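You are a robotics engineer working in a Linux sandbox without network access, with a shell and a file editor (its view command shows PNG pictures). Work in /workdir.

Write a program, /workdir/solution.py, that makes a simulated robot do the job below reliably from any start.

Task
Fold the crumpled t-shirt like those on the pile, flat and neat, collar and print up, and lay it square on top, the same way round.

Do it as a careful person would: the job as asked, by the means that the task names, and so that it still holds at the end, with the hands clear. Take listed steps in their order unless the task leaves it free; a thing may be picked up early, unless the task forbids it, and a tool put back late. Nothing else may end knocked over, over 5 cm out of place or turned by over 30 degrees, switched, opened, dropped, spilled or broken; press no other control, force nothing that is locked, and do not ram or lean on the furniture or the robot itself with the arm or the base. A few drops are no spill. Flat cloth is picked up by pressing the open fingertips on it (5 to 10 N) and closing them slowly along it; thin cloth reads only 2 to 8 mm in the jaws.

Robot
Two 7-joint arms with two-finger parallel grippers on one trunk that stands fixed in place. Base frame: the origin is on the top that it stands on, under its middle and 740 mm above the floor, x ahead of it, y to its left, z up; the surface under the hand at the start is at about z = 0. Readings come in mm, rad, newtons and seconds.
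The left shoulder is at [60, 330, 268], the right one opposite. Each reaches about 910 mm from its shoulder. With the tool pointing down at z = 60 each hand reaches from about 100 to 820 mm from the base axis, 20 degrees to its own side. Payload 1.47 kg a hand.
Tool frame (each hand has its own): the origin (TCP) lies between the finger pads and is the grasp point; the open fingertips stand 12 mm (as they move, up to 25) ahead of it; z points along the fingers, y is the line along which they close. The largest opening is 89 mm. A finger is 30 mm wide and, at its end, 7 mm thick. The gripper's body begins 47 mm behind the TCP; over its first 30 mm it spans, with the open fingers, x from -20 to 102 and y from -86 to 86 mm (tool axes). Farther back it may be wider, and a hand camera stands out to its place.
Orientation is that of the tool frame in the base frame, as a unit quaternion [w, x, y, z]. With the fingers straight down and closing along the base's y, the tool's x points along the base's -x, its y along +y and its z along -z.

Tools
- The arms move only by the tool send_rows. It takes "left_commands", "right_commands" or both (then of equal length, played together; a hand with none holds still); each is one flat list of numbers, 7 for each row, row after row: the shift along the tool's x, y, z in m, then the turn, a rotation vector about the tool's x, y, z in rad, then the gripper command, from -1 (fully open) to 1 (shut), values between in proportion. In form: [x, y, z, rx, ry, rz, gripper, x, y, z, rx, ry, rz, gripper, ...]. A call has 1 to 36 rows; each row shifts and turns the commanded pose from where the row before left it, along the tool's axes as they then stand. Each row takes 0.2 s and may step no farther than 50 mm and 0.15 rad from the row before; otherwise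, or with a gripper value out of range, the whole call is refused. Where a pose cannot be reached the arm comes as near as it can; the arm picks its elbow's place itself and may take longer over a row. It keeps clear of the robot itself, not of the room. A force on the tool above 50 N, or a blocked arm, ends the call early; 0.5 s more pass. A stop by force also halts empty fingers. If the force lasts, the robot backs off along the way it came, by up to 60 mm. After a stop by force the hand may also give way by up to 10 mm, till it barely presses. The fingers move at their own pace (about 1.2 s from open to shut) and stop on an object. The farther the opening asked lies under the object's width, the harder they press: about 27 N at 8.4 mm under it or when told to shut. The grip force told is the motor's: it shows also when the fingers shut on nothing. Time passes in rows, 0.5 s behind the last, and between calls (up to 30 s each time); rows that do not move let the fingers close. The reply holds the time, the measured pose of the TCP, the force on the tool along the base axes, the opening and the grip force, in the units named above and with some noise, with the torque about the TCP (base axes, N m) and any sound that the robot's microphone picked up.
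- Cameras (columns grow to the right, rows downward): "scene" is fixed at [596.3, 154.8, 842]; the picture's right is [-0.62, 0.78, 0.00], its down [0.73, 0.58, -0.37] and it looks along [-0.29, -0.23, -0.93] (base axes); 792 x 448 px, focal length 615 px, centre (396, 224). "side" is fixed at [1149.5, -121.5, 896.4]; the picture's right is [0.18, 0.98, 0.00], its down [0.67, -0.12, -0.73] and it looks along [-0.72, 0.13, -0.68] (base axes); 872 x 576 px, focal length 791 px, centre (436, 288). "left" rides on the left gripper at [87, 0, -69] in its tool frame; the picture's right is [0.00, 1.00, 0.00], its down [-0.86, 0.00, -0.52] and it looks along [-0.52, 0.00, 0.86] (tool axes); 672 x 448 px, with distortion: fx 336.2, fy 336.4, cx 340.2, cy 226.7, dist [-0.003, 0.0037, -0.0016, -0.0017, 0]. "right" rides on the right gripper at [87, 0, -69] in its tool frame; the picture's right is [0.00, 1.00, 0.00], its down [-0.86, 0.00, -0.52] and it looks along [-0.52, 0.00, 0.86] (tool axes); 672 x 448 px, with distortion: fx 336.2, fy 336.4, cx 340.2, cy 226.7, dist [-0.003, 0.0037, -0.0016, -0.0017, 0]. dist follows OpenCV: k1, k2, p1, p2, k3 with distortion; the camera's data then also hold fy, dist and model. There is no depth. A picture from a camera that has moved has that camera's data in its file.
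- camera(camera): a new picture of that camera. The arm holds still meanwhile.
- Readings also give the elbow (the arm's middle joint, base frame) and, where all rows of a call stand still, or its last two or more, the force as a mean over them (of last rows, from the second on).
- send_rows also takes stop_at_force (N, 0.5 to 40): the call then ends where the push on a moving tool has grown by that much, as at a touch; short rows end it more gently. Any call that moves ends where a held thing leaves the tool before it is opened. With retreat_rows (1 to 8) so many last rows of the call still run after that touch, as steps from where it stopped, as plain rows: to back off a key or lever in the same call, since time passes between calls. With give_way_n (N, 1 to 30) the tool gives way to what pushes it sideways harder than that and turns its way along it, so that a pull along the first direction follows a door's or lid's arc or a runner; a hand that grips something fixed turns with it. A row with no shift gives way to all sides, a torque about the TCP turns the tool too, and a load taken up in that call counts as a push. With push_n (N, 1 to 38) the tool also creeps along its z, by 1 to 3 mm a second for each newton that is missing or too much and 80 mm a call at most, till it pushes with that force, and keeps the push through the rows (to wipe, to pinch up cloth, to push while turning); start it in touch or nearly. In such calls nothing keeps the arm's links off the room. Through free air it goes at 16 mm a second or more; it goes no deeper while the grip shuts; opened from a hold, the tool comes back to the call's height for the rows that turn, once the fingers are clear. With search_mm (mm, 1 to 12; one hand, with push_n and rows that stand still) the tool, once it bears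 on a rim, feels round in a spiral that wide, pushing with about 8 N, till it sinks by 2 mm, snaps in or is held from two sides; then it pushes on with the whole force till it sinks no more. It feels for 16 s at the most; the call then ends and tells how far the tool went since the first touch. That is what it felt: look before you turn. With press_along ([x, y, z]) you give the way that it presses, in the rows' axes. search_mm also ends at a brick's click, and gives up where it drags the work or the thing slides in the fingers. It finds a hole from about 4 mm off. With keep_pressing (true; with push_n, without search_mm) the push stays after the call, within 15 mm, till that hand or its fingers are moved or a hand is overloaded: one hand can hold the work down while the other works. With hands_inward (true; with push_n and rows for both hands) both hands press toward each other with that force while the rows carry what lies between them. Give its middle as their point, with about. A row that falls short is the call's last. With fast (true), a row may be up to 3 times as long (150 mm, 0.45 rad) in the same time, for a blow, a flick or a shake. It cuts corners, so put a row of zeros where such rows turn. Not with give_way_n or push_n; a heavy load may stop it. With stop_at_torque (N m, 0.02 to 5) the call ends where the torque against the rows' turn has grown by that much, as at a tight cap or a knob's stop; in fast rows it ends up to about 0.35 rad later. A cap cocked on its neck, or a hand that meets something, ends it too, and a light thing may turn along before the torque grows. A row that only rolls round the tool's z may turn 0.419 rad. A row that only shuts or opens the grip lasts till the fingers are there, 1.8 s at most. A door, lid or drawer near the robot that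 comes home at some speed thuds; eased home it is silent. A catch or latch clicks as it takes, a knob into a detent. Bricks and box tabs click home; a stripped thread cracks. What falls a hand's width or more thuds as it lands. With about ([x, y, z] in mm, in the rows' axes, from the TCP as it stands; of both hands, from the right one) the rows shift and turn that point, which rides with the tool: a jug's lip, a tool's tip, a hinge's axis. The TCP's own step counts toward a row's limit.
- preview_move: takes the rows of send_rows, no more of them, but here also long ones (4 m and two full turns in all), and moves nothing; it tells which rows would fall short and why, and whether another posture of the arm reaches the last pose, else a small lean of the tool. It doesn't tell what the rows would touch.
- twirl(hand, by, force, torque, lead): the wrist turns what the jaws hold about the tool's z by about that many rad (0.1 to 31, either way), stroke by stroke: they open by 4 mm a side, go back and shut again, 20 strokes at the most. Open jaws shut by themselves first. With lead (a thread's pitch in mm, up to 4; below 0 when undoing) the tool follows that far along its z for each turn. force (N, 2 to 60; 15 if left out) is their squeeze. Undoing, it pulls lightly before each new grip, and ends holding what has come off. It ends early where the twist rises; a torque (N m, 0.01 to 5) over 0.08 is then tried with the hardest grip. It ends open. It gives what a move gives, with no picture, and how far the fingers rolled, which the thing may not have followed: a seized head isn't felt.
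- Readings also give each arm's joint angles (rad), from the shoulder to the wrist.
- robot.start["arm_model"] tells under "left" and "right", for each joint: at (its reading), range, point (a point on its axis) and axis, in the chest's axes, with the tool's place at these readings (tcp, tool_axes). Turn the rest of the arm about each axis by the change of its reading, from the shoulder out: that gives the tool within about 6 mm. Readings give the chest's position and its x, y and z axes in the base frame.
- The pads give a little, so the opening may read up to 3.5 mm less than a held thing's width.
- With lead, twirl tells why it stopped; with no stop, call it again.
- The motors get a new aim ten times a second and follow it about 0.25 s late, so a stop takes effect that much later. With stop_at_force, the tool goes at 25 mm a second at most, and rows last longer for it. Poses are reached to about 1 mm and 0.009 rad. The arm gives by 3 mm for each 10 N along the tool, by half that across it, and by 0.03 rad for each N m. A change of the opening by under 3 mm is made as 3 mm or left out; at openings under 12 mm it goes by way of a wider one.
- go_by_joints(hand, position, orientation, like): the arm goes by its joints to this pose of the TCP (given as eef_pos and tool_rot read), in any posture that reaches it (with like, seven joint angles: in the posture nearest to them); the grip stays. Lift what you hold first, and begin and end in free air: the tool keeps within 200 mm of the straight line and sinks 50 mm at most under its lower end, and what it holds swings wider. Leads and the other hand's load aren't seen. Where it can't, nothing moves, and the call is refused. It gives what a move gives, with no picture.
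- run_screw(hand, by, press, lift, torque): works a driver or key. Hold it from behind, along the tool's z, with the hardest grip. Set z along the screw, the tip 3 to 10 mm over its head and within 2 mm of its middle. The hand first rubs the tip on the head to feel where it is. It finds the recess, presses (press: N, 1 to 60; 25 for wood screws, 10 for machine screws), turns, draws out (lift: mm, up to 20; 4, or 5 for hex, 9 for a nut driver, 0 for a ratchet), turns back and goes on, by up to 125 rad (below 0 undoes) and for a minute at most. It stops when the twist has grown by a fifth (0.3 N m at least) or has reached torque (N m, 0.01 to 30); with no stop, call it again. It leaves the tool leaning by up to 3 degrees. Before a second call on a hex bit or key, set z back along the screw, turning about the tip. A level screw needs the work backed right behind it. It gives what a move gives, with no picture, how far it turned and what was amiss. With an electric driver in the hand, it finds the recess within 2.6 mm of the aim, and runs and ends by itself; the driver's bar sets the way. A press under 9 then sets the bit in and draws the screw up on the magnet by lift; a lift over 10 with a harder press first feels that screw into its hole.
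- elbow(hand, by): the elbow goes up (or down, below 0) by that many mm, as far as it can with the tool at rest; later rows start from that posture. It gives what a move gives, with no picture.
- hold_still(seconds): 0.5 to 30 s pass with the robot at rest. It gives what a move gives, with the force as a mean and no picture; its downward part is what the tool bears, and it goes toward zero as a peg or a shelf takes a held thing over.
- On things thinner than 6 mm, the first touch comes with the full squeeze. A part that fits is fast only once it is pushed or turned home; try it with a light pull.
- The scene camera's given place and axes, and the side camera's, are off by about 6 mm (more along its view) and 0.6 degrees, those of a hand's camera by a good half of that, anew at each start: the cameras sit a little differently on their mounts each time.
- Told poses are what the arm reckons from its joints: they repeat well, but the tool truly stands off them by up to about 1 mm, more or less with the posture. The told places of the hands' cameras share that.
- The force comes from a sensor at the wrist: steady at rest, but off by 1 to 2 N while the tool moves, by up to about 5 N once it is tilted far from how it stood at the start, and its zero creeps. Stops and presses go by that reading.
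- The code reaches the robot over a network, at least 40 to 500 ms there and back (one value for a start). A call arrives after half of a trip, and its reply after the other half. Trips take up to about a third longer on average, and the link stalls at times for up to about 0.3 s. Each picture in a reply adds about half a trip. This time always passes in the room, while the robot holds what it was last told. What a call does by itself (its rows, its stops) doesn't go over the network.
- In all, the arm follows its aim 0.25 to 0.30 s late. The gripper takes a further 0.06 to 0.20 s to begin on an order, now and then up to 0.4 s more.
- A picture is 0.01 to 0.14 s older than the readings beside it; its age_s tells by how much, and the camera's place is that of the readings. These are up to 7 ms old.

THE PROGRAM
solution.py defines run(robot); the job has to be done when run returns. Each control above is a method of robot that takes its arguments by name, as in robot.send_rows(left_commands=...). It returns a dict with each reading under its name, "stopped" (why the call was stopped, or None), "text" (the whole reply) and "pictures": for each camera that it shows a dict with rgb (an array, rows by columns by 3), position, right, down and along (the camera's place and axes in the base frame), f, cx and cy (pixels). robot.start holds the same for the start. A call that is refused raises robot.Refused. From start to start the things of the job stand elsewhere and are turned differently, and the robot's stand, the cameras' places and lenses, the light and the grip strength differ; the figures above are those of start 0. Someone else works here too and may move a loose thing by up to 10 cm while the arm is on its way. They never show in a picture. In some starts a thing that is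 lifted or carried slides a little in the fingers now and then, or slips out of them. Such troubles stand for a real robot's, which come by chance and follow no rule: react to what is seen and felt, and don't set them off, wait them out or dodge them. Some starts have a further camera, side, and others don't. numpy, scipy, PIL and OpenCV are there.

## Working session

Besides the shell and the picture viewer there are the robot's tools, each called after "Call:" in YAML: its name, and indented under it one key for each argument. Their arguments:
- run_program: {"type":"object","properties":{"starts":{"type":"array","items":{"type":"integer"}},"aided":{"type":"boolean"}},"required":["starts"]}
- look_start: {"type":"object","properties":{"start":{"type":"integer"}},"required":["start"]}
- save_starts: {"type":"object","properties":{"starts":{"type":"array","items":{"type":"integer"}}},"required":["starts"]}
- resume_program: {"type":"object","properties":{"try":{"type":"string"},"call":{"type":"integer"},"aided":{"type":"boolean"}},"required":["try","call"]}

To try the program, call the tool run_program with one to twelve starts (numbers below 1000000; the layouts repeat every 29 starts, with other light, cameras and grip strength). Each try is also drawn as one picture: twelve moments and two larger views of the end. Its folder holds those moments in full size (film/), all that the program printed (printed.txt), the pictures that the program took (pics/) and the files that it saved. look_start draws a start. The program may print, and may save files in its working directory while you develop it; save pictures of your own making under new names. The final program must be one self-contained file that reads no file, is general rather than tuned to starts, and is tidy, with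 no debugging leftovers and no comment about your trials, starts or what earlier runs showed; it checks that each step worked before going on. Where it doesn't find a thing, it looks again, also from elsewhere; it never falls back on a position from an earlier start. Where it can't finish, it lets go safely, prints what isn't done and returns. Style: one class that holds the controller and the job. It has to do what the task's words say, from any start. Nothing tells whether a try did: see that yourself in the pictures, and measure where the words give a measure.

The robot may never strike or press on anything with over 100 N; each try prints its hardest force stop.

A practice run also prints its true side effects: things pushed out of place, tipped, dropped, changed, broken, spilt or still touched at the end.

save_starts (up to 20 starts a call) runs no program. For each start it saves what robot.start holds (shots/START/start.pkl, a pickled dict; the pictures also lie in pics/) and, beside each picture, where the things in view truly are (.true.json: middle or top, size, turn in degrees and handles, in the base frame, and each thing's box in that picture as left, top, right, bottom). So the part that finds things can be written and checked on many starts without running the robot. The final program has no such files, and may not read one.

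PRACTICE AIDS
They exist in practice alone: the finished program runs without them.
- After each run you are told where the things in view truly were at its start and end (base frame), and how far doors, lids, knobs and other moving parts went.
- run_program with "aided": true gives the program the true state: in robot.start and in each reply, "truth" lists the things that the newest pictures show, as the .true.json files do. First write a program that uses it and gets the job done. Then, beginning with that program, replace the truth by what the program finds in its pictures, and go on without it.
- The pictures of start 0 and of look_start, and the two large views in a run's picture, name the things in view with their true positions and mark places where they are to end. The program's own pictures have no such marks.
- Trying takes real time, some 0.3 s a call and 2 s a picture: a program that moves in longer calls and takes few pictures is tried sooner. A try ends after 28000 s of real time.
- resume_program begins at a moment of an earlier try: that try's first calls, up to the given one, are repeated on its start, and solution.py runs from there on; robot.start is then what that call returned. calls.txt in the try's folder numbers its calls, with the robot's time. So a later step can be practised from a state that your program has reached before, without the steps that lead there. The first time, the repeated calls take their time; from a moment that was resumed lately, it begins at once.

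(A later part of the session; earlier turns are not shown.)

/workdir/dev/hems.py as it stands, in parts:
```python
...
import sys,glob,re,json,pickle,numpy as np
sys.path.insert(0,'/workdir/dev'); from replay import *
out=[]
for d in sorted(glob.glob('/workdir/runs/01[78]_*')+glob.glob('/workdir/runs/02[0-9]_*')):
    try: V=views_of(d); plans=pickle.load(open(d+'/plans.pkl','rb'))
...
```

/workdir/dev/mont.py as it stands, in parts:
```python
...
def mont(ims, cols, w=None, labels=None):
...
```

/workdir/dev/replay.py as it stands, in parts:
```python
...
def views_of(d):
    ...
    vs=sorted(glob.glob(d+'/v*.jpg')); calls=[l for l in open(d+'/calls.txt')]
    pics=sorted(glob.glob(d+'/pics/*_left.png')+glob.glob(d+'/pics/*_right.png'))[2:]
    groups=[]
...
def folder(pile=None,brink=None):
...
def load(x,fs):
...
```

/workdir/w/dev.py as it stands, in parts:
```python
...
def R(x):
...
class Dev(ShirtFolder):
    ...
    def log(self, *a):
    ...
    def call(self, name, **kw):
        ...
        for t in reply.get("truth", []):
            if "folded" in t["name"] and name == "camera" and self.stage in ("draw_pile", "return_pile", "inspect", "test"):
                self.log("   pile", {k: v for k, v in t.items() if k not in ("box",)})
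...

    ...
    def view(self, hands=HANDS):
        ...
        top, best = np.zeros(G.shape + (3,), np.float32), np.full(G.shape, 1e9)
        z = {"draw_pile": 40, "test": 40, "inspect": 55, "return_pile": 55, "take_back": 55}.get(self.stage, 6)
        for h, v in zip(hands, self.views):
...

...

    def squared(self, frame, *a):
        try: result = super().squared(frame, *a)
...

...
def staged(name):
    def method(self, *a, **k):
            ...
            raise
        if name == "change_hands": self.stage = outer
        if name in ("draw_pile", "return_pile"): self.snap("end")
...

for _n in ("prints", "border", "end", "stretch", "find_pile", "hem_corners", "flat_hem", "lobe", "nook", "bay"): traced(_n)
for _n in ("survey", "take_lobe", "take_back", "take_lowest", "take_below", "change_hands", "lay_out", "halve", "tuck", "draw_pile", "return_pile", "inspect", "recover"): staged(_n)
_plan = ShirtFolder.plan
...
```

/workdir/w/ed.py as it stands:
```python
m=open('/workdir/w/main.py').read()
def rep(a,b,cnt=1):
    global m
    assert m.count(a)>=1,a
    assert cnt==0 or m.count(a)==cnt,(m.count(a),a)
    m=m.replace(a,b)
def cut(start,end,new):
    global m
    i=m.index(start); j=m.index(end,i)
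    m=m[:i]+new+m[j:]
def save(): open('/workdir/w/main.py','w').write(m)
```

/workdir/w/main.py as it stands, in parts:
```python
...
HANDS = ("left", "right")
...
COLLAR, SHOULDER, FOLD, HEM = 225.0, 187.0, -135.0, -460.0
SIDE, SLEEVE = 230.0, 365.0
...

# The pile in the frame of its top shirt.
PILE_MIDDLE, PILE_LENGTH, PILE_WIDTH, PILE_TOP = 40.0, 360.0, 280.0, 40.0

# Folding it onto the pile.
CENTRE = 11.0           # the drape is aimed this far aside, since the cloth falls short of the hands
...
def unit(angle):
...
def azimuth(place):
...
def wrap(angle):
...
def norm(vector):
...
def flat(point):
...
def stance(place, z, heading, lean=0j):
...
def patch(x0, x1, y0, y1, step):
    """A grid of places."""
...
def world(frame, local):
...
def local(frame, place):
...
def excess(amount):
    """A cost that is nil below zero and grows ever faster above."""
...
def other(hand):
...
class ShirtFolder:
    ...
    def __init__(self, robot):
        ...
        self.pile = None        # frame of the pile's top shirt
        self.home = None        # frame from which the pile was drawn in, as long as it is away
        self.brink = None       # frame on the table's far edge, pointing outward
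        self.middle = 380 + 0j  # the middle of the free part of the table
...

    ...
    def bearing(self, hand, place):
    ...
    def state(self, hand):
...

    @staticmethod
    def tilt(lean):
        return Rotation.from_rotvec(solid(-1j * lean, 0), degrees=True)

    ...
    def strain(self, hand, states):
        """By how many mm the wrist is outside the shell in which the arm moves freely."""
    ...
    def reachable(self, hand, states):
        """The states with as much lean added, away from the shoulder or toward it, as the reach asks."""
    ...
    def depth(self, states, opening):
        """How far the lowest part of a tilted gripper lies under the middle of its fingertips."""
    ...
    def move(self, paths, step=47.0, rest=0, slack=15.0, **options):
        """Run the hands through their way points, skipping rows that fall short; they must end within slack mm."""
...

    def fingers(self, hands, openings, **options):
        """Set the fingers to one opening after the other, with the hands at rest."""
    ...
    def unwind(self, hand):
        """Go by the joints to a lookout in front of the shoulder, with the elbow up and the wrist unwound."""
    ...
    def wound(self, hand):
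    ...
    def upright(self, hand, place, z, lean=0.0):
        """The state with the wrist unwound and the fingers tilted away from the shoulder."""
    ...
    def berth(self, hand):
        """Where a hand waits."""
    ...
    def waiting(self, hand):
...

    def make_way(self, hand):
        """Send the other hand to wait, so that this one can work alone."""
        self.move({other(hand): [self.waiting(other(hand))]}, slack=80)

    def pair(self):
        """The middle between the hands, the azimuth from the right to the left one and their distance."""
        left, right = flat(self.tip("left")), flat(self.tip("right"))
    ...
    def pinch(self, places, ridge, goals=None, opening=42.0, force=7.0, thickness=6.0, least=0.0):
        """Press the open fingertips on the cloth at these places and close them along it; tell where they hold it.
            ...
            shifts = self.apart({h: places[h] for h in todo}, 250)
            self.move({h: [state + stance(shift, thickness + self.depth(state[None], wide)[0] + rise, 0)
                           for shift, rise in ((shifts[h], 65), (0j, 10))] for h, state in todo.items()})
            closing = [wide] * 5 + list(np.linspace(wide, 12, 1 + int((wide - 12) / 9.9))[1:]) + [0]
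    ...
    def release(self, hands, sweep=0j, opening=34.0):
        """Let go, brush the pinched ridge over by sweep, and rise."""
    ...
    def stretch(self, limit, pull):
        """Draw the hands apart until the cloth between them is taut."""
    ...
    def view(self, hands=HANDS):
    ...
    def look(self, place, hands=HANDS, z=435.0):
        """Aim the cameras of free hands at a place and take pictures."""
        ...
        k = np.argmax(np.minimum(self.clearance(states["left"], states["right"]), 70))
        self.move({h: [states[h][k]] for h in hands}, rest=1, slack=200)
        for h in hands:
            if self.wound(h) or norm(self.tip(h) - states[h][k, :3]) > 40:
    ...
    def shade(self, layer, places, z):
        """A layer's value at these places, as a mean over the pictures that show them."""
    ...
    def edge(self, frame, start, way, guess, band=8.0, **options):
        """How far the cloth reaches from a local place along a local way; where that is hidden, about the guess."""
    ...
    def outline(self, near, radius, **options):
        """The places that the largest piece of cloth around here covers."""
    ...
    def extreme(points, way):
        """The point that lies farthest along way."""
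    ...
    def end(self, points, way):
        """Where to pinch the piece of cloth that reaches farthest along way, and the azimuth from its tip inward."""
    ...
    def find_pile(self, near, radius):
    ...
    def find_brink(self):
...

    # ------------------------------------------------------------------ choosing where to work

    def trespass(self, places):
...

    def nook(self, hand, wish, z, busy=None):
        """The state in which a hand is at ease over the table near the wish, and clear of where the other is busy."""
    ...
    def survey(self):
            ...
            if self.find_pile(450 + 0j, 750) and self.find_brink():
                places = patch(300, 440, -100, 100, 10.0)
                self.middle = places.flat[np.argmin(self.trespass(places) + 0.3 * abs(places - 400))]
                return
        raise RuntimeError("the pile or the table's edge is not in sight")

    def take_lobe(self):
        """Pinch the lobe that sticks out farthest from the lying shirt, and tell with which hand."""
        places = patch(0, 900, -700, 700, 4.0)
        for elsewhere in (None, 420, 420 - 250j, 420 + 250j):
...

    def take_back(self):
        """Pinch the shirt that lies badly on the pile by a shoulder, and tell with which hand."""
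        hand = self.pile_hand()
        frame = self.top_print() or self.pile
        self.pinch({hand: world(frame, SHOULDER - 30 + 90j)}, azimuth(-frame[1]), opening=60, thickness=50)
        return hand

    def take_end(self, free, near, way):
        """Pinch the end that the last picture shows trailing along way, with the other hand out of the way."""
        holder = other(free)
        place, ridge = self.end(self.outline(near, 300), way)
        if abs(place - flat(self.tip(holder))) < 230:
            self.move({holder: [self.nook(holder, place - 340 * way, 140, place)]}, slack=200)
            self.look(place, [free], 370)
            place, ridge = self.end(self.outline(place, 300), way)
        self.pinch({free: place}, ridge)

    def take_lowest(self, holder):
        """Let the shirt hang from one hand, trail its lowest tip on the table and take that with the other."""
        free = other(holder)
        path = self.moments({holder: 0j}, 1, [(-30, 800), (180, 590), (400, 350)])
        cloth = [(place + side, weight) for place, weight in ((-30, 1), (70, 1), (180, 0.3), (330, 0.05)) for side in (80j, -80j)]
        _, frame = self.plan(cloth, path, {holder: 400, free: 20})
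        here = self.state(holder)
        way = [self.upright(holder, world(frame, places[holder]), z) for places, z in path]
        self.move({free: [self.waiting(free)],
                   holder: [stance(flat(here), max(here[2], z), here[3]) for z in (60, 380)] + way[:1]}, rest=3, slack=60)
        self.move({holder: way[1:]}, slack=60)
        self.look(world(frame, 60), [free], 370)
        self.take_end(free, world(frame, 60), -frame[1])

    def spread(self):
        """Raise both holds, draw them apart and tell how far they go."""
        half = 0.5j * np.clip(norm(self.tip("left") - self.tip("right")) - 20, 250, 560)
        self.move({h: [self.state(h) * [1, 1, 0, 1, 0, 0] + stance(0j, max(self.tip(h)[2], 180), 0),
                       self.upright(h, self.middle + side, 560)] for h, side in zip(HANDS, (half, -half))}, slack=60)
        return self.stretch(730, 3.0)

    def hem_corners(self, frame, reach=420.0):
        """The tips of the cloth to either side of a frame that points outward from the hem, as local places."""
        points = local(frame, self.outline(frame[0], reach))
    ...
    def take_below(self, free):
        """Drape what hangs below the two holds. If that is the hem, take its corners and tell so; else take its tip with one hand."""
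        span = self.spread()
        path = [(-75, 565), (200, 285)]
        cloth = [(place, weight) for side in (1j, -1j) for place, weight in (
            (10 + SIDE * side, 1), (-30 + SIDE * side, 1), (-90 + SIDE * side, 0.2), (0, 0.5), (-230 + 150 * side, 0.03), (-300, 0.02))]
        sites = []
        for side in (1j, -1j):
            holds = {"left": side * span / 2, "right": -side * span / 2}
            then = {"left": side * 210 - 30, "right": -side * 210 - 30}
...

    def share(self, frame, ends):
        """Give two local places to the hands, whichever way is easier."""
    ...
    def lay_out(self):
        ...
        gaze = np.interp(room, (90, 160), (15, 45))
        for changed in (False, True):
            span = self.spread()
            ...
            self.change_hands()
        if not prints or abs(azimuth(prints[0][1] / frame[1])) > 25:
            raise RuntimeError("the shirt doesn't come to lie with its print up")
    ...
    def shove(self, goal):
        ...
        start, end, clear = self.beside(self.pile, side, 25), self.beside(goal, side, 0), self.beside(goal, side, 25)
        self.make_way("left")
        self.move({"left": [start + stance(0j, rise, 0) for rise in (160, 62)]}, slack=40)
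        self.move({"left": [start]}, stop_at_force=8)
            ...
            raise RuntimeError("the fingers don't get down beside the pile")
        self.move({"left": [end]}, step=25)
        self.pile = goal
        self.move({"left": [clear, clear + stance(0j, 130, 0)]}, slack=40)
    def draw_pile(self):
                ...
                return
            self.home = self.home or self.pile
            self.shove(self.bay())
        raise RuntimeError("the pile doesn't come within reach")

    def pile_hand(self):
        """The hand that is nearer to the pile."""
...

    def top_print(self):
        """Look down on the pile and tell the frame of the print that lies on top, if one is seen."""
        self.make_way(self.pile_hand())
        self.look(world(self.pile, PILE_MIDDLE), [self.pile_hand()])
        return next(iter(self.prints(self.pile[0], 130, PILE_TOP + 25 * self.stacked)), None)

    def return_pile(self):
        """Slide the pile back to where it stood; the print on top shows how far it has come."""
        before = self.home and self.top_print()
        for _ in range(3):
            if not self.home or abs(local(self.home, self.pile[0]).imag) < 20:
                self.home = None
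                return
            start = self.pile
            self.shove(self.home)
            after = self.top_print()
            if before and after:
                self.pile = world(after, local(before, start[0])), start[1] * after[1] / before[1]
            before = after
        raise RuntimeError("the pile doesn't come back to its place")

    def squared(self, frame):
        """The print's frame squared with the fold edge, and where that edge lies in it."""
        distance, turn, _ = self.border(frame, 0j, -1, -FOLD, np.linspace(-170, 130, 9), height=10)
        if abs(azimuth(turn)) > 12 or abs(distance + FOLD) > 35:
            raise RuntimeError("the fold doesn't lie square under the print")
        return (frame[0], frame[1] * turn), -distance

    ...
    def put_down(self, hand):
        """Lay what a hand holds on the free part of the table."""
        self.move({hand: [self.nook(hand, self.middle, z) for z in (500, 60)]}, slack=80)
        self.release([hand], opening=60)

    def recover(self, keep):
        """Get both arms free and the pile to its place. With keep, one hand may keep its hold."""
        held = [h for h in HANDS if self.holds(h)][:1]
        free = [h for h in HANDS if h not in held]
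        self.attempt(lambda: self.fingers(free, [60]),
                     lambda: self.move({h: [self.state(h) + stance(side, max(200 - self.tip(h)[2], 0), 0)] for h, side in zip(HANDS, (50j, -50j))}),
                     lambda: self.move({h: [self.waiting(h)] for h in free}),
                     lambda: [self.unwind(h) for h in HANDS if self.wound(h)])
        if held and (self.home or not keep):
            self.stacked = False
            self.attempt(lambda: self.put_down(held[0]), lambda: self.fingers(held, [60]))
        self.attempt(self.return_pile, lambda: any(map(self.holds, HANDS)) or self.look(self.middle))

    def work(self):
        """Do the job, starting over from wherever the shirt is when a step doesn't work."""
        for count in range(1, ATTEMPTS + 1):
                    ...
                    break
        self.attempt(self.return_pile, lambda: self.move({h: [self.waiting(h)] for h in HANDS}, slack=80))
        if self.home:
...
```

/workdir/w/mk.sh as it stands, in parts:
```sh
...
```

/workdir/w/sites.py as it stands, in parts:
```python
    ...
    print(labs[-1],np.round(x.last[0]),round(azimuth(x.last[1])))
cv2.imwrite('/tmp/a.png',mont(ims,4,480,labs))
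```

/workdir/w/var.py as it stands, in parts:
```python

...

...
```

```bash
cd /workdir/w; cp main.py main_v6.py; python3 - <<'P'
exec(open('ed.py').read())
# ---- constants
rep('''# The pile in the frame''','''DIAGONAL, SHORT = 675.0, 560.0   # both sleeves are between these distances apart; a sleeve and a hem corner are not

# The pile in the frame''')
rep('''PILE_MIDDLE, PILE_LENGTH, PILE_WIDTH, PILE_TOP = 40.0, 360.0, 280.0, 40.0
''','''PILE_MIDDLE, PILE_LENGTH, PILE_WIDTH, PILE_TOP = 40.0, 360.0, 280.0, 40.0
ROOM = 1110.0           # the least sum of the distances from the robot to the table's edge and to the pile
''')
rep('''        self.home = None        # frame from which the pile was drawn in, as long as it is away
''','''        self.home = None        # frame from which the pile was slid away, as long as it isn't back
        self.leeway = 0.0       # how far the pile has to give way while the shirt is opened
''')
# ---- detours
rep('''    def fingers(self, hands, openings, **options):''','''    def routes(self, hand, start, goal):
        """Ways from one state to another in three legs: straight, early, late, and round, back or over something."""
        goal = goal + stance(0j, 0, self.bearing(hand, flat(goal)) + wrap(goal[3] - self.bearing(hand, flat(goal))) - goal[3])
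        rise, back = stance(0j, goal[2] - start[2], 0), stance(-130 * unit(self.bearing(hand, flat(start))), 0, 0)
        aside, above = stance(150j if hand == "left" else -150j, 0, 0), stance(0j, 170, 0)
        vias = [np.linspace(start, goal, 4)[1:3], (goal, goal), (start, start), (start + rise, goal), (start, goal - rise)]
        vias += [pair for shift in (aside, back, aside + back, above) for pair in ((start + shift, goal + shift), (start + shift, start + shift + rise))]
        return np.array([[start, *pair, goal] for pair in vias])

    def detour(self, starts, goals):
        """Way points for hands that go to these goals: the shortest on which the arms keep clear of each other."""
        routes, states, costs = {}, {}, {}
        for h in HANDS:
            routes[h] = self.routes(h, starts[h], goals[h]) if h in goals else np.tile(starts[h], (1, 4, 1))
            states[h] = np.linspace(routes[h][:, :-1], routes[h][:, 1:], 6, axis=2).reshape(-1, 6)
            states[h] = self.reachable(h, states[h]).reshape(len(routes[h]), -1, 6)
            cramped = self.strain(h, states[h]) + np.maximum(170 - abs(flat(states[h])), 0)
            costs[h] = 0.02 * norm(np.diff(routes[h][..., :3], axis=1)).sum(1) + cramped.max(1) + np.arange(len(cramped))
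        i, j = np.indices((len(costs["left"]), len(costs["right"]))).reshape(2, -1)
        left, right = states["left"][i], states["right"][j]
        gap = self.gap(left.reshape(-1, 6), right.reshape(-1, 6)).reshape(len(i), -1)
        span = norm(left[..., :3] - right[..., :3]) * all(map(self.holds, HANDS))
        crush = np.maximum(min(35, gap[0, 0], gap[0, -1]) - gap.min(1), 0)
        k = np.argmin(costs["left"][i] + costs["right"][j] + 2 * crush + np.maximum(span.max(1) - max(*span[0, [0, -1]], 350), 0))
        return {h: list(routes[h][index[k], 1 if k else 3:]) for h, index in zip(HANDS, (i, j)) if h in goals}

    def travel(self, paths, **options):
        """Move through free air, with detours between the way points where the arms are in each other's way."""
        last, ways = {h: self.state(h) for h in HANDS}, {h: [] for h in paths}
        for goals in zip(*paths.values()):
            for h, points in self.detour(last, dict(zip(paths, goals))).items():
                ways[h] += points
                last[h] = points[-1]
        self.move(ways, **options)

    def fingers(self, hands, openings, **options):''')
cut('''    def make_way(self, hand):''','''    def pair(self):''','''    def make_way(self, hand):
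        """Send the other hand to wait, so that this one can work alone. If it holds the shirt, it keeps it over the table."""
        idle = other(hand)
        self.travel({idle: [self.nook(idle, self.berth(idle), 720) if self.holds(idle) else self.waiting(idle)]}, slack=80)

''')
rep('''            self.move({h: [state + stance(shift, thickness + self.depth(state[None], wide)[0] + rise, 0)
                           for shift, rise in ((shifts[h], 65), (0j, 10))] for h, state in todo.items()})''',
'''            self.travel({h: [state + stance(shift, thickness + self.depth(state[None], wide)[0] + rise, 0)
                             for shift, rise in ((shifts[h], 65), (0j, 10))] for h, state in todo.items()})''')
rep('''        self.move({h: [states[h][k]] for h in hands}, rest=1, slack=200)
        for h in hands:''','''        self.travel({h: [states[h][k]] for h in hands}, rest=1, slack=200)
        for h in hands:''')
# ---- nook
cut('''    def nook(self''','''    @staticmethod
    def moments''','''    def nook(self, hand, wish, z, clear_of=()):
        """The state near the wish in which a hand is at ease: over the table, or clear of these states of the other."""
        places = wish + patch(-300, 300, -300, 300, 20.0).ravel()
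        states = self.upright(hand, places, z)
        cost = 0.1 * abs(places - wish) + self.effort({hand: places}, z)
        cost += excess(200 - abs((places + flat(self.tip(hand))) / 2 - flat(self.shoulder[hand])))
        if not clear_of:
            cost += self.crowding(places, 0.1) + 0.3 * excess(local(self.brink, places).real + 90)
        for busy in clear_of:
            arms = {hand: self.reachable(hand, states), other(hand): self.reachable(other(hand), busy)}
            cost += excess(70 - self.gap(arms["left"], arms["right"])) + 0.2 * excess(280 - abs(places - flat(busy)))
        return states[cost.argmin()]

''')
# ---- the table's end
rep('''    # ------------------------------------------------------------------ choosing where to work
''','''    def headroom(self):
        """How far the table is seen to go on past the pile's far side."""
        places = world(self.pile, PILE_MIDDLE - 1j * (PILE_WIDTH / 2 + 50) - patch(-100, 140, 0, 300, 10.0))
        pale = np.median(self.shade("pale", places, 0), 0)
        return 40.0 + 10 * np.cumprod(pale > max(0.8 * pale[:4].max(), 0.5)).sum()

    # ------------------------------------------------------------------ choosing where to work
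''')
cut('''                places = patch(300, 440, -100, 100, 10.0)
                self.middle''','''        raise RuntimeError("the pile or the table's edge''','''                places = patch(300, 440, -100, 100, 10.0)
                self.middle = places.flat[np.argmin(self.trespass(places) + 0.3 * abs(places - 400))]
                if not self.home:
                    robot = local(self.brink, 0j)
                    room = abs(robot.real) + abs(robot.imag - local(self.brink, world(self.pile, PILE_MIDDLE)).imag)
                    self.leeway = max(min(ROOM - room, self.headroom() - 190 + PILE_WIDTH / 2), 0)
                return
''')
# ---- opening
cut('''    def take_back(self):''','''    def share(self''','''    def take_back(self):
        """Pinch the shirt that lies badly on the pile by a shoulder with the right hand."""
        frame = self.top_print() or self.pile
        self.make_way("right")
        self.pinch({"right": world(frame, SHOULDER - 30 + 90j)}, azimuth(-frame[1]), opening=60, thickness=50)
        self.stacked = False

    def take_end(self, free, near, way):
        """Pinch the end that the last picture shows trailing along way, with the other hand out of the way."""
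        holder = other(free)
        place, ridge = self.end(self.outline(near, 300), way)
        arms = {holder: self.state(holder)[None], free: self.reachable(free, self.upright(free, place, 0))}
        if self.gap(arms["left"], arms["right"])[0] < 25:
            self.travel({holder: [self.nook(holder, flat(self.tip(holder)), 200, [arms[free][0]])]}, slack=200)
            self.look(place, [free], 370)
            place, ridge = self.end(self.outline(place, 300), way)
        self.pinch({free: place}, ridge)

    def take_lowest(self, holder):
        """Let the shirt hang from one hand, trail its lowest tip on the table and take that with the other."""
        free = other(holder)
        path = self.moments({holder: 0j}, 1, [(-100, 800), (280, 600), (400, 400)])
        cloth = [(place + side, weight) for place, weight in ((-30, 1), (70, 1), (180, 0.3), (330, 0.05)) for side in (80j, -80j)]
        _, frame = self.plan(cloth, path, {holder: 400, free: 20})
        here = self.state(holder)
        way = [self.upright(holder, world(frame, places[holder]), z) for places, z in path]
        self.travel({free: [self.waiting(free)] * 2, holder: [stance(flat(here), max(here[2], 380), here[3]), way[0]]}, rest=3, slack=60)
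        self.move({holder: way[1:]}, slack=60)
        self.look(world(frame, 60), [free], 370)
        self.take_end(free, world(frame, 60), -frame[1])

    def hand_over(self, holder):
        """Take the lowest tip with the other hand, let go of the old hold, and tell which hand holds now."""
        self.take_lowest(holder)
        self.fingers([holder], [60])
        return other(holder)

    def spread(self):
        """Raise both holds, draw them apart and tell how far they go."""
        half = 0.5j * np.clip(norm(self.tip("left") - self.tip("right")) - 20, 250, 560)
        self.travel({h: [self.state(h) + stance(0j, max(70 - self.tip(h)[2], 0), 0), self.upright(h, self.middle + side, 560)]
                     for h, side in zip(HANDS, (half, -half))}, slack=60)
        return self.stretch(730, 3.0)

    def find_hem(self, frame, least):
        """The frame on the hem, pointing outward, if at least this share of a hem's outline is seen about here."""
        across = np.linspace(-1, 1, 13)
        bow = 20 * (1 - across ** 2)
        inner = np.r_[bow - 14 + 200j * across, -60 + 150j * across[::3], -40 + 195j, -40 - 195j, -65 + 190j, -65 - 190j]
        outer = np.r_[bow + 14 + 230j * across, -5 + 252j, -5 - 252j, -30 + 255j, -30 - 255j]
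        origins, ways = (grid.ravel() for grid in np.meshgrid(
            world(frame, patch(-110, 140, -130, 130, 8.0)), frame[1] * unit(np.arange(-24, 25, 3))))
        seen = self.cloth(world((origins[:, None], ways[:, None]), np.r_[inner, outer]))
        score = np.c_[seen[:, :len(inner)], -seen[:, len(inner):]].mean(1)
        best = score > score.max() - 0.01
        return (origins[best].mean(), unit(azimuth(ways[best].mean()))) if score.max() >= least else None

    def take_corners(self, hem, order):
        """Pinch the side seams just inside the corners of the hem; order tells which hand takes which."""
        points, places = local(hem, self.outline(hem[0], 330)), {}
        for h, side in zip(order, (1j, -1j)):
            near = points[abs(points - 220 * side) < 70]
            start = (self.extreme(near, 1 + side) if len(near) else 220 * side) - 32 - 60 * side
            places[h] = world(hem, start + side * (min(self.edge(hem, start, side, 60), 85) - 18))
        self.pinch(places, azimuth(hem[1]) + 90)

    def drape_site(self, free, span, side):
        """The cost, the frame, the holds, the path and the place of the lowest tip for draping what hangs below two holds."""
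        holds = {"left": side * span / 2, "right": -side * span / 2}
        if span > DIAGONAL:
            path, tip = [(-110, 490), (170, 310)], 0.4 * holds[free]
            cloth = [(tip + 20 + 50j, 1), (tip + 20 - 50j, 1), (tip - 80, 1), (-tip, 0.05), (tip - 210, 0.1), (-tip - 210, 0.1)]
            then = {free: tip, other(free): 0.8 * holds[other(free)] - 230}
        else:
            path, tip = [(-60, 575), (180, 335)], 130 - 0.3 * holds[free] if span < SHORT else -20
            cloth = [(place, weight) for way in (1j, -1j) for place, weight in (
                (10 + SIDE * way, 1), (-30 + SIDE * way, 1), (-90 + SIDE * way, 0.2), (tip, 0.5), (-230 + 150 * way, 0.03), (-300, 0.02))]
            then = {"left": side * 210 - 30, "right": -side * 210 - 30}
        return (*self.plan(cloth, self.moments(holds, -1, path), then), holds, path, tip)

    def take_below(self, free, span):
        """Drape what hangs below the two holds. If that is the hem, take its corners and tell so; else take its tip with one hand."""
        holder = other(free)
        _, frame, holds, path, tip = min((self.drape_site(free, span, side) for side in (1j, -1j)), key=lambda site: site[0])
        self.drape(frame, holds, -1, path, span - 12)
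        tip, nook = world(frame, tip), self.nook(free, world(frame, 0.55 * holds[free] - 235), 120)
        self.travel({free: [nook], holder: [self.nook(holder, world(frame, 0.8 * holds[holder] - 230), 200, [nook, self.upright(free, tip, 0)])]}, slack=80)
        self.release([free], opening=60)
        self.look(tip, [free], 400)
        if span < 460 or not self.find_hem(frame, 0.91):
            self.take_end(free, tip, frame[1])
            return False
        self.travel({holder: [self.nook(holder, world(frame, 0.5 * holds[holder] - 245), 120)]}, slack=80)
        self.release([holder], opening=60)
        self.look(world(frame, -40))
        hem = self.find_hem(frame, 0.75)
        if not hem:
            raise RuntimeError("the hem doesn't lie flat")
        self.take_corners(hem, HANDS if holds["left"].imag > 0 else HANDS[::-1])
        return True

    def take_first(self):
        """Get one hand a hold at a tip of the shirt and the pile out of the way, and tell which hand that is."""
        if self.stacked:
            self.take_back()
        kept = next((h for h in HANDS if self.holds(h)), None)
        holder, bunched, self.shirt = kept or self.take_lobe(), kept and self.shirt, None
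        home = self.home or self.pile
        depot = world(home, -1j * self.leeway), home[1]
        if abs(local(depot, self.pile[0]).imag) > 40:
            if holder == "left":
                holder, bunched = self.hand_over(holder), False
            self.slide_pile(depot)
        return self.hand_over(holder) if bunched else holder

    def open_out(self):
        """Go from tip to tip until the hands hold the two corners of the hem.

        Below a sleeve hangs the far corner of the hem, below these two the other sleeve, and below both sleeves the
        hem. How far the hands can be drawn apart tells which tips they hold, and so which of them has to let go."""
        holder = self.take_first()
        self.take_lowest(holder)
        free, span = other(holder), 0
        for count in range(7):
            before, span = span, self.spread()
            if before > DIAGONAL and span < SHORT or count in (3, 5):
                free = other(free)
            if self.take_below(free, span):
                return
        raise RuntimeError("the hem doesn't come to hang straight")

''')
cut('''        for changed in (False, True):''','''        if not prints or abs(azimuth(prints[0][1] / frame[1]))''','''        span = self.spread()
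        if not 360 < span < 510:
            raise RuntimeError("the hands don't hold the hem")
        self.drape(frame, holds, -1, path[:-1], span - 10, gaze=gaze)
        self.view()
        prints = [found for found in self.prints(frame[0], 190, 6) if abs(found[0] - self.pile[0]) > 60]
''')
# ---- the pile
rep('''        self.make_way("left")
        self.move({"left": [start + stance(0j, rise, 0) for rise in (160, 62)]}, slack=40)''','''        self.make_way("left")
        self.travel({"left": [start + stance(0j, rise, 0) for rise in (160, 62)]}, slack=40)''')
rep('''        self.move({"left": [end]}, step=25)
''','''        self.home = self.home or self.pile
        self.move({"left": [end]}, step=25)
''')
rep('''            self.home = self.home or self.pile
            self.shove(self.bay())''','''            self.shove(self.bay())''')
cut('''    def pile_hand(self):''','''    def squared(self''','''    def top_print(self):
        """Look down on the pile with the nearest free hand and tell the frame of the print on top, if one is seen."""
        hand = min(HANDS, key=lambda h: (self.holds(h), abs(self.pile[0] - flat(self.shoulder[h]))))
        self.make_way(hand)
        self.look(world(self.pile, PILE_MIDDLE), [hand])
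        return next(iter(self.prints(self.pile[0], 130, PILE_TOP + 25 * self.stacked)), None)

    def slide_pile(self, goal):
        """Slide the pile sideways to this frame; the print on top shows how far it has come."""
        before = None
        for _ in range(4):
            if abs(local(goal, self.pile[0]).imag) < 20:
                return
            before, start = before or self.top_print(), self.pile
            self.shove(goal)
            after = self.top_print()
            if before and after:
                self.pile = world(after, local(before, start[0])), start[1] * after[1] / before[1]
            before = after
        raise RuntimeError("the pile doesn't slide to its place")

    def return_pile(self):
        if self.home:
            self.slide_pile(self.home)
            self.home = None

''')
cut('''    def recover(self, keep):''','''    def work(self):''','''    def recover(self, keep):
        """Get both arms free. With keep, one hand may keep its hold."""
        held = [h for h in HANDS if self.holds(h)][-1:]
        free = [h for h in HANDS if h not in held]
        self.attempt(lambda: self.fingers(free, [60]),
                     lambda: self.travel({h: [self.state(h) + stance(side, max(200 - self.tip(h)[2], 0), 0)] for h, side in zip(HANDS, (50j, -50j))}),
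                     lambda: self.travel({h: [self.waiting(h)] for h in free}),
                     lambda: [self.unwind(h) for h in HANDS if self.wound(h)])
        self.stacked &= not held
        if held and not keep:
            self.attempt(lambda: self.put_down(held[0]), lambda: self.fingers(held, [60]))
        if keep and not any(map(self.holds, HANDS)):
            self.attempt(lambda: self.look(self.middle))

''')
rep('''        self.move({hand: [self.nook(hand, self.middle, z) for z in (500, 60)]}, slack=80)''','''        self.travel({hand: [self.nook(hand, self.middle, z) for z in (500, 60)]}, slack=80)''')
rep('''lambda: self.move({h: [self.waiting(h)] for h in HANDS}, slack=80))''','''lambda: self.travel({h: [self.waiting(h)] for h in HANDS}, slack=80))''')
save()
d=open('dev.py').read()
d=d.replace('"hem_corners", "flat_hem", "lobe"','"find_hem", "headroom", "lobe"').replace('"take_below", "change_hands", ','"take_below", "slide_pile", ')
d=d.replace('''        if name == "change_hands": self.stage = outer''','''        if name == "slide_pile": self.stage = outer''')
d=d.replace('"return_pile": 55, ','"return_pile": 55, "slide_pile": 45, ').replace('("draw_pile", "return_pile", "inspect", "test")','("draw_pile", "slide_pile", "inspect", "test")')
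d=d.replace('''    def squared(self, frame, *a):''','''    def detour(self, starts, goals):
        t = time.process_time(); ways = super().detour(starts, goals)
        if max(map(len, ways.values())) > 1: self.log("DETOUR", R(ways), round(time.process_time() - t, 2))
        return ways

    def squared(self, frame, *a):''')
open('dev.py','w').write(d)
P
sed -i 's/^P\["limit"\] = .*/P["limit"] = 700/; /^vary(/d' var.py; time ./mk.sh 20 0; grep -v "  send\|  go_b\|truth" mock/20/log.txt | cut -c1-200 | head -70
```

```text
Starting over: the shirt doesn't come to lie with its print up Starting over: the hands don't hold the hem The print lies 9 mm along and -16 mm across from the pile's, turned by 1 degrees; the cloth reaches 6 mm past the pile's edges. clock 594.0 stage return_pile == 20 t=594 u -121..131 v -188..170 short [] 

Starting over: the shirt doesn't come to lie with its print up Starting over: the hands don't hold the hem Starting over: the hands don't hold the hem The print lies -9 mm along and -38 mm across from the pile's, turned by -8 degrees; the cloth reaches 6 mm past the pile's edges. Starting over: the shirt doesn't lie square on the pile Traceback (most recent call last):   File "../solution.py", line 1289, in run     MAIN(x)     ~~~~^^^   File "../solution.py", line 1300, in <lambda>     MAIN = lambda x: x.work()                      ~~~~~~^^   File "../solution.py", line 1122, in work     step()     ~~~~^^   File "../solution.py", line 906, in open_out     if self.take_below(free, span):     

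[0] t=0 w=0 variant 470 {'limit': 700}
[0] t=0 w=0 ===== survey
[4] t=6 w=1    PRINTS [[(447, 247), '138.0deg']]
[4] t=6 w=1    FIND_PILE True
[4] t=6 w=2    HEADROOM 350.0
[4] t=6 w=2 ===== take_lobe
[7] t=8 w=2    END [(307, -48), 144.2]
[7] t=8 w=2    LOBE ['right', (307, -48), 144.2]
[8] t=10 w=2 PINCH {'r': (307, -48)} [144.2] {'thickness': 20}
[10] t=15 w=2    HELD {'right': [[-280, 505]]}
[10] t=15 w=2 ===== slide_pile
[10] t=15 w=2    NOOK [298.9, -135.3, 720.0, 39.2, 0.0, 0.0]
[13] t=21 w=3    PRINTS [[(446, 246), '138.0deg']]
[13] t=21 w=3    NOOK [298.9, -135.3, 720.0, 39.2, 0.0, 0.0]
[18] t=32 w=4    NOOK [298.9, -135.3, 720.0, 39.2, 0.0, 0.0]
[21] t=37 w=5    PRINTS [[(600, 417), '138.0deg']]
[21] t=37 w=5 ===== take_lowest
[21] t=37 w=5    PLAN [4.1, [(426, 138), '-116.0deg']]
[25] t=47 w=7    END [(414, 105), -126.7]
[25] t=47 w=7 PINCH {'l': (414, 105)} [-126.7] {}
[27] t=53 w=7    HELD {'right': [[-280, 505]], 'left': [[204, 36]]}
[29] t=61 w=8    STRETCH 696.3
[29] t=61 w=8 ===== take_below
[29] t=61 w=8    PLAN [2.5, [(432, 96), '10.0deg']]
[29] t=61 w=8    PLAN [38.5, [(276, 216), '178.0deg']]
[31] t=66 w=9    NOOK [307.3, 243.8, 120.0, -19.3, 0.0, 0.0]
[31] t=66 w=9    NOOK [253.9, -218.2, 200.0, 30.0, 0.0, 0.0]
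[36] t=72 w=10    FIND_HEM None
[36] t=72 w=10    END [(461, 176), -159.8]
[36] t=72 w=10 PINCH {'l': (461, 176)} [-159.8] {}
[38] t=77 w=11    HELD {'right': [[-280, 505]], 'left': [[322, 505]]}
[40] t=84 w=12    STRETCH 625.0
[40] t=84 w=12 ===== take_below
[40] t=84 w=12    PLAN [5.5, [(342, 108), '-4.0deg']]
[40] t=84 w=12    PLAN [2.2, [(246, 96), '178.0deg']]
[42] t=88 w=12    NOOK [486.9, 259.6, 120.0, -9.4, 0.0, 0.0]
[42] t=88 w=13    NOOK [467.1, -161.9, 200.0, 22.4, 0.0, 0.0]
[47] t=94 w=14    FIND_HEM [(179, 70), '178.6deg']
[47] t=94 w=14    NOOK [425.4, -8.7, 120.0, 41.3, 0.0, 0.0]
[53] t=100 w=16    FIND_HEM [(171, 77), '178.0deg']
[53] t=100 w=16 PINCH {'r': (198, -155), 'l': (200, 285)} [268.0] {}
[56] t=109 w=16    HELD {'left': [[238, 36], [204, 36]], 'right': [[-238, 36], [-204, 36]]}
[56] t=109 w=16 ===== lay_out
[56] t=109 w=17    PLAN [48.8, [(462, 156), '-8.0deg']]
[58] t=116 w=18    STRETCH 499.8
[62] t=123 w=19    PRINTS []
[62] t=123 w=19 FAILED the shirt doesn't come to lie with its print up
[62] t=123 w=19 ===== recover
[65] t=127 w=19 ===== take_lowest
[65] t=127 w=19    PLAN [4.5, [(426, 138), '-116.0deg']]
[69] t=138 w=21    END [(433, 206), -102.2]
[69] t=138 w=21 PINCH {'l': (433, 206)} [-102.2] {}
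[71] t=143 w=21    HELD {'right': [[-238, 36], [-204, 36]], 'left': [[280, 541]]}
[73] t=151 w=23    STRETCH 729.9
[73] t=151 w=23 ===== take_below
[73] t=151 w=23    PLAN [2.9, [(420, 120), '12.0deg']]
[73] t=151 w=23    PLAN [48.3, [(270, 216), '178.0deg']]
[75] t=156 w=23    NOOK [328.4, 287.5, 120.0, -9.0, 0.0, 0.0]
[75] t=156 w=23    NOOK [255.7, -213.4, 200.0, 30.8, 0.0, 0.0]
[80] t=161 w=25    FIND_HEM None
[80] t=161 w=25    END [(478, 44), 166.8]
[80] t=161 w=25 PINCH {'l': (478, 44)} [166.8] {}
[82] t=167 w=25    HELD {'right': [[-238, 36], [-204, 36]], 'left': [[-322, 505]]}
[84] t=173 w=26    STRETCH 498.2
[84] t=173 w=26 ===== take_below
[84] t=173 w=27    PLAN [6.9, [(360, 84), '-10.0deg']]
[84] t=173 w=27    PLAN [2.8, [(252, 96), '176.0deg']]
[86] t=177 w=27    NOOK [436.9, 2.9, 120.0, 41.5, 0.0, 0.0]
[86] t=177 w=27    NOOK [495.3, 278.7, 200.0, -6.7, 0.0, 0.0]
[91] t=183 w=29    FIND_HEM None
real	1m55.549s
user	3m14.942s
sys	0m9.794s
```

```bash
cd /workdir/w; for n in 20 0; do echo "## $n"; grep -E "HELD|STRETCH|FAILED|DETOUR|GAP|FIND_HEM \[|slide_pile|take_back|take_lobe|tuck" mock/$n/log.txt | cut -c1-170; done
```

```text
## 20
[4] t=6 w=2 ===== take_lobe
[10] t=15 w=2    HELD {'right': [[-280, 505]]}
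[10] t=15 w=2 ===== slide_pile
[27] t=53 w=7    HELD {'right': [[-280, 505]], 'left': [[204, 36]]}
[29] t=61 w=8    STRETCH 696.3
[38] t=77 w=11    HELD {'right': [[-280, 505]], 'left': [[322, 505]]}
[40] t=84 w=12    STRETCH 625.0
[47] t=94 w=14    FIND_HEM [(179, 70), '178.6deg']
[53] t=100 w=16    FIND_HEM [(171, 77), '178.0deg']
[56] t=109 w=16    HELD {'left': [[238, 36], [204, 36]], 'right': [[-238, 36], [-204, 36]]}
[58] t=116 w=18    STRETCH 499.8
[62] t=123 w=19 FAILED the shirt doesn't come to lie with its print up
[71] t=143 w=21    HELD {'right': [[-238, 36], [-204, 36]], 'left': [[280, 541]]}
[73] t=151 w=23    STRETCH 729.9
[82] t=167 w=25    HELD {'right': [[-238, 36], [-204, 36]], 'left': [[-322, 505]]}
[84] t=173 w=26    STRETCH 498.2
[96] t=192 w=30    HELD {'left': [[-322, 505]], 'right': [[170, 541]]}
[98] t=200 w=31    STRETCH 516.2
[110] t=218 w=35    HELD {'left': [[-322, 505]], 'right': [[-204, 36]]}
[112] t=226 w=36    STRETCH 501.2
[121] t=242 w=39    HELD {'right': [[-204, 36]], 'left': [[238, 577]]}
[123] t=252 w=41    STRETCH 720.7
[132] t=268 w=44    HELD {'right': [[-204, 36]], 'left': [[-322, 505]]}
[134] t=274 w=45    STRETCH 504.8
[141] t=285 w=47    FIND_HEM [(227, 222), '164.0deg']
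[147] t=290 w=49    FIND_HEM [(217, 191), '168.5deg']
[150] t=299 w=50    HELD {'left': [[34, 649]], 'right': [[204, 180]]}
[152] t=304 w=51    STRETCH 514.6
[152] t=304 w=51 FAILED the hands don't hold the hem
[161] t=323 w=54    HELD {'right': [[204, 180]], 'left': [[-280, 541]]}
[163] t=330 w=55    STRETCH 621.6
[172] t=346 w=58    HELD {'right': [[204, 180]], 'left': [[238, 613]]}
[174] t=352 w=59    STRETCH 455.1
[183] t=369 w=62    HELD {'right': [[204, 180]], 'left': [[-238, 469]]}
[185] t=376 w=63    STRETCH 544.2
[194] t=391 w=66    HELD {'right': [[204, 180]], 'left': [[-204, 36]]}
[196] t=398 w=67    STRETCH 456.3
[205] t=414 w=70    HELD {'left': [[-204, 36]], 'right': [[-238, 613], [-204, 613]]}
[207] t=424 w=71    STRETCH 594.5
[216] t=439 w=74    HELD {'left': [[-204, 36]], 'right': [[322, 505]]}
[218] t=448 w=75    STRETCH 720.5
[227] t=463 w=78    HELD {'right': [[322, 505]], 'left': [[-280, 541]]}
[229] t=470 w=79    STRETCH 620.8
[236] t=480 w=82    FIND_HEM [(165, 81), '177.7deg']
[242] t=486 w=84    FIND_HEM [(165, 78), '177.5deg']
[245] t=495 w=84    HELD {'left': [[-204, 0]], 'right': [[204, 0]]}
[247] t=500 w=85    STRETCH 431.8
[259] t=523 w=89    HELD {'left': [[-238, 324], [-204, 324]], 'right': [[238, 324], [204, 324]]}
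[261] t=526 w=89    STRETCH 494.4
[274] t=553 w=91 ===== tuck
[282] t=566 w=94    HELD {'left': [[-136, 36], [-136, 613]], 'right': [[-136, 361], [-136, 288]]}
[284] t=569 w=94    STRETCH 283.5
[291] t=593 w=96 ===== slide_pile
## 0
[4] t=6 w=2 ===== take_lobe
[10] t=15 w=3    HELD {'right': [[102, 541]]}
[16] t=32 w=5    HELD {'right': [[102, 541]], 'left': [[-204, 36]]}
[18] t=39 w=6    STRETCH 607.3
[27] t=54 w=9    HELD {'right': [[102, 541]], 'left': [[204, 36]]}
[29] t=61 w=9    STRETCH 535.5
[36] t=72 w=11 DETOUR {'l': [[269.9, -86.3, 78.5, -63.2, 16.9, -33.5], [524.7, -285.6, 78.5, -104.2, -7.4, -29.1], [524.7, -285.6, 78.5, -104.2, -7.4, -29.1]]} 0.02
[38] t=79 w=12    HELD {'right': [[102, 541]], 'left': [[-322, 505]]}
[38] t=79 w=12 DETOUR {'l': [[446.5, -31.8, 70.0, -104.3, -6.7, -29.9], [446.5, -31.8, 560.0, -104.3, -6.7, -29.9], [390.0, 71.7, 560.0, -38.0, 0.0, 0.0]], 'r': [[598.9, 
[40] t=88 w=13    STRETCH 445.6
[47] t=99 w=15 DETOUR {'l': [[256.2, -53.2, 76.1, -62.9, 18.6, -36.3], [491.2, -271.1, 76.1, -108.9, -6.5, -18.9], [491.2, -271.1, 76.1, -108.9, -6.5, -18.9]]} 0.02
[49] t=106 w=16    HELD {'right': [[102, 541]], 'left': [[238, 108]]}
[49] t=106 w=16 DETOUR {'l': [[415.5, -15.6, 70.0, -108.9, -6.4, -18.9], [415.5, -15.6, 560.0, -108.9, -6.4, -18.9], [390.0, 84.4, 560.0, -36.6, 0.0, 0.0]], 'r': [[582.6,
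[51] t=116 w=17    STRETCH 471.4
[60] t=132 w=20    HELD {'left': [[238, 108]], 'right': [[-204, 36]]}
[62] t=140 w=21    STRETCH 468.8
[71] t=156 w=24    HELD {'left': [[238, 108]], 'right': [[-170, 505]]}
[73] t=163 w=25    STRETCH 592.2
[82] t=179 w=28    HELD {'right': [[-170, 505]], 'left': [[322, 541]]}
[84] t=186 w=29    STRETCH 512.9
[91] t=197 w=31    FIND_HEM [(389, -211), '-133.5deg']
[97] t=203 w=33    FIND_HEM [(391, -220), '-132.0deg']
[99] t=208 w=34    HELD {'left': [[238, 36], [204, 36]], 'right': [[-204, 36], [-170, 36]]}
[101] t=215 w=35    STRETCH 464.9
[105] t=221 w=36 FAILED the shirt doesn't come to lie with its print up
[114] t=241 w=39    HELD {'right': [[-204, 36], [-170, 36]], 'left': [[238, 613]]}
[116] t=249 w=40    STRETCH 729.9
[125] t=264 w=43    HELD {'right': [[-204, 36], [-170, 36]], 'left': [[-322, 505]]}
[127] t=270 w=44    STRETCH 499.7
[134] t=281 w=47    FIND_HEM [(451, -173), '-124.0deg']
[140] t=287 w=49    FIND_HEM [(445, -167), '-124.0deg']
[142] t=292 w=49    HELD {'left': [[204, 613]], 'right': [[204, 72]]}
[144] t=298 w=50    STRETCH 561.7
[144] t=298 w=50 FAILED the hands don't hold the hem
[153] t=316 w=53    HELD {'right': [[204, 72]], 'left': [[-280, 577], [-280, 541]]}
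[155] t=324 w=55    STRETCH 720.5
[162] t=334 w=57    FIND_HEM [(431, -31), '153.5deg']
[168] t=340 w=59    FIND_HEM [(422, -46), '155.0deg']
[170] t=347 w=60    HELD {'left': [[-365, 505]], 'right': [[322, 505], [322, 469]]}
[172] t=358 w=61    STRETCH 702.8
[172] t=358 w=61 FAILED the hands don't hold the hem
[181] t=376 w=64    HELD {'right': [[322, 505], [322, 469]], 'left': [[-204, 36]]}
[183] t=384 w=65    STRETCH 721.3
[192] t=399 w=68    HELD {'right': [[322, 505], [322, 469]], 'left': [[-280, 541]]}
[194] t=406 w=69    STRETCH 618.2
[201] t=416 w=72    FIND_HEM [(434, -83), '10.5deg']
[207] t=421 w=74    FIND_HEM [(434, -81), '9.7deg']
[209] t=429 w=74    HELD {'left': [[-238, 36], [-204, 36]], 'right': [[238, 36], [204, 36]]}
[211] t=435 w=76    STRETCH 497.3
[223] t=456 w=79    HELD {'left': [[-238, 324], [-204, 324]], 'right': [[238, 324], [204, 324]]}
[225] t=459 w=79    STRETCH 495.2
[238] t=487 w=81 ===== tuck
[246] t=501 w=83    HELD {'left': [[-136, 36], [-170, 613], [-204, 613]], 'right': [[-136, 361], [-136, 288]]}
[248] t=504 w=83    STRETCH 286.0
[252] t=520 w=85 DETOUR {'r': [[378.9, -415.5, 470.0, -15.0, 29.9, -8.0], [378.9, -415.5, 470.0, -15.0, 29.9, -8.0], [378.9, -415.5, 470.0, -15.0, 29.9, -8.0]]} 0.02
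[255] t=528 w=86 FAILED the shirt doesn't lie square on the pile
[261] t=533 w=87 ===== take_back
[267] t=544 w=88    HELD {'right': [[238, 36]]}
[267] t=544 w=88 ===== slide_pile
[284] t=579 w=93    HELD {'right': [[238, 36]], 'left': [[-68, 685]]}
[291] t=597 w=96    HELD {'left': [[-68, 685]], 'right': [[204, 36]]}
[293] t=604 w=97    STRETCH 721.7
[302] t=619 w=100    HELD {'left': [[-68, 685]], 'right': [[-204, 36]]}
[304] t=626 w=101    STRETCH 686.7
[313] t=641 w=104    HELD {'left': [[-68, 685]], 'right': [[204, 36]]}
[315] t=648 w=105    STRETCH 721.7
[324] t=663 w=108    HELD {'left': [[-68, 685]], 'right': [[-204, 36]]}
[326] t=670 w=109    STRETCH 685.9
[335] t=685 w=112    HELD {'right': [[-204, 36]], 'left': [[322, 505]]}
[337] t=692 w=113    STRETCH 721.3
```

```bash
cd /workdir; cat > /tmp/hr.py <<'P'
import sys,glob,pickle,json
sys.path.insert(0,'/workdir/dev'); from replay import *
from mont import mont
seen={}; ims=[];labs=[]
for d in sorted(glob.glob('/workdir/runs/01[78]_*')+glob.glob('/workdir/runs/02[0-9]_*')):
    n=int(d.split('start')[1])
    fs=sorted(glob.glob(d+'/pics/*_left.png')+glob.glob(d+'/pics/*_right.png'))[2:4]
    if n in seen: continue
    seen[n]=1; x=folder(); load(x,fs)
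    if not (x.find_pile(450+0j,750) and x.find_brink()): print(n,'no'); continue
    robot=local(x.brink,0j); room=abs(robot.real)+abs(robot.imag-local(x.brink,world(x.pile,PILE_MIDDLE)).imag)
    places = world(x.pile, PILE_MIDDLE - 1j * (PILE_WIDTH / 2 + 50) - patch(-100, 140, 0, 400, 10.0))
    print(n,round(room),x.headroom(),np.round(np.median(x.shade('pale',places,0),0)[::3],2))
    if n in (1,7,19,20):
        G=world(x.pile,patch(-350,450,-750,300,2.0))[::-1,::-1]; im=np.clip(x.shade('pale',G,0)*200,0,255).astype('uint8'); im=np.dstack([im]*3)
        im[:,(300+140)//2::50]=(0,0,255); ims.append(im); labs.append(str(n))
cv2.imwrite('/tmp/a.png',mont(ims,4,480,labs))
P
python3 /tmp/hr.py
```

```text
0 1177 240.0 [0.88 0.9  0.93 0.93 0.93 0.94 0.95 0.59 0.61 0.   0.   0.   0.   0.  ]
1 962 240.0 [0.98 0.98 0.98 1.   0.99 0.98 0.98 0.62 0.62 0.63 0.65 0.65 0.64 0.65]
10 1065 250.0 [0.93 0.95 0.97 0.97 0.96 0.98 0.99 0.6  0.59 0.61 0.64 0.68 0.   0.  ]
12 1135 230.0 [0.95 0.95 0.95 0.94 0.93 0.93 0.9  0.   0.   0.   0.   0.   0.   0.  ]
14 1284 260.0 [0.93 0.95 0.95 0.94 0.93 0.92 0.92 0.91 0.53 0.54 0.57 0.6  0.6  0.  ]
17 1079 320.0 [0.84 0.89 0.89 0.89 0.89 0.89 0.89 0.89 0.89 0.89 0.52 0.53 0.   0.  ]
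2 1347 260.0 [0.91 0.93 0.93 0.92 0.91 0.91 0.92 0.9  0.54 0.56 0.58 0.   0.   0.  ]
3 1289 240.0 [0.94 0.97 0.99 0.99 0.97 0.97 0.94 0.   0.   0.   0.   0.   0.   0.  ]
4 1182 280.0 [0.91 0.94 0.94 0.93 0.91 0.91 0.91 0.92 0.54 0.54 0.56 0.59 0.   0.  ]
5 1147 350.0 [0.91 0.95 0.98 1.   0.99 0.99 0.98 0.97 0.96 0.95 0.95 0.58 0.61 0.65]
6 1104 340.0 [0.94 0.96 0.97 0.96 0.97 0.95 0.93 0.93 0.92 0.92 0.57 0.58 0.59 0.  ]
8 1188 300.0 [0.89 0.92 0.93 0.93 0.91 0.9  0.88 0.87 0.87 0.53 0.   0.   0.   0.  ]
21 1160 340.0 [0.93 0.95 0.96 0.98 0.98 0.95 0.95 0.94 0.94 0.94 0.55 0.54 0.57 0.61]
23 1162 250.0 [0.85 0.85 0.82 0.82 0.84 0.81 0.84 0.57 0.55 0.   0.   0.   0.   0.  ]
19 963 340.0 [0.95 0.97 0.97 0.98 0.99 0.98 0.98 0.97 0.97 0.98 0.58 0.58 0.6  0.63]
27 1329 270.0 [0.94 0.95 0.96 0.95 0.95 0.95 0.97 0.96 0.55 0.   0.   0.   0.   0.  ]
7 1055 250.0 [0.98 1.   0.99 0.98 0.98 0.97 0.97 0.6  0.61 0.65 0.69 0.72 0.73 0.  ]
9 1329 280.0 [0.95 0.94 0.95 0.94 0.93 0.92 0.93 0.93 0.58 0.54 0.   0.   0.   0.  ]
11 1232 250.0 [0.96 0.97 0.97 0.96 0.95 0.95 0.96 0.76 0.58 0.   0.   0.   0.   0.  ]
13 no
18 1085 150.0 [0.94 0.95 0.95 0.94 0.   0.   0.   0.   0.   0.   0.   0.   0.   0.  ]
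20 892 310.0 [0.91 0.94 0.97 0.96 0.96 0.95 0.98 0.97 1.   0.6  0.58 0.61 0.66 0.69]
```

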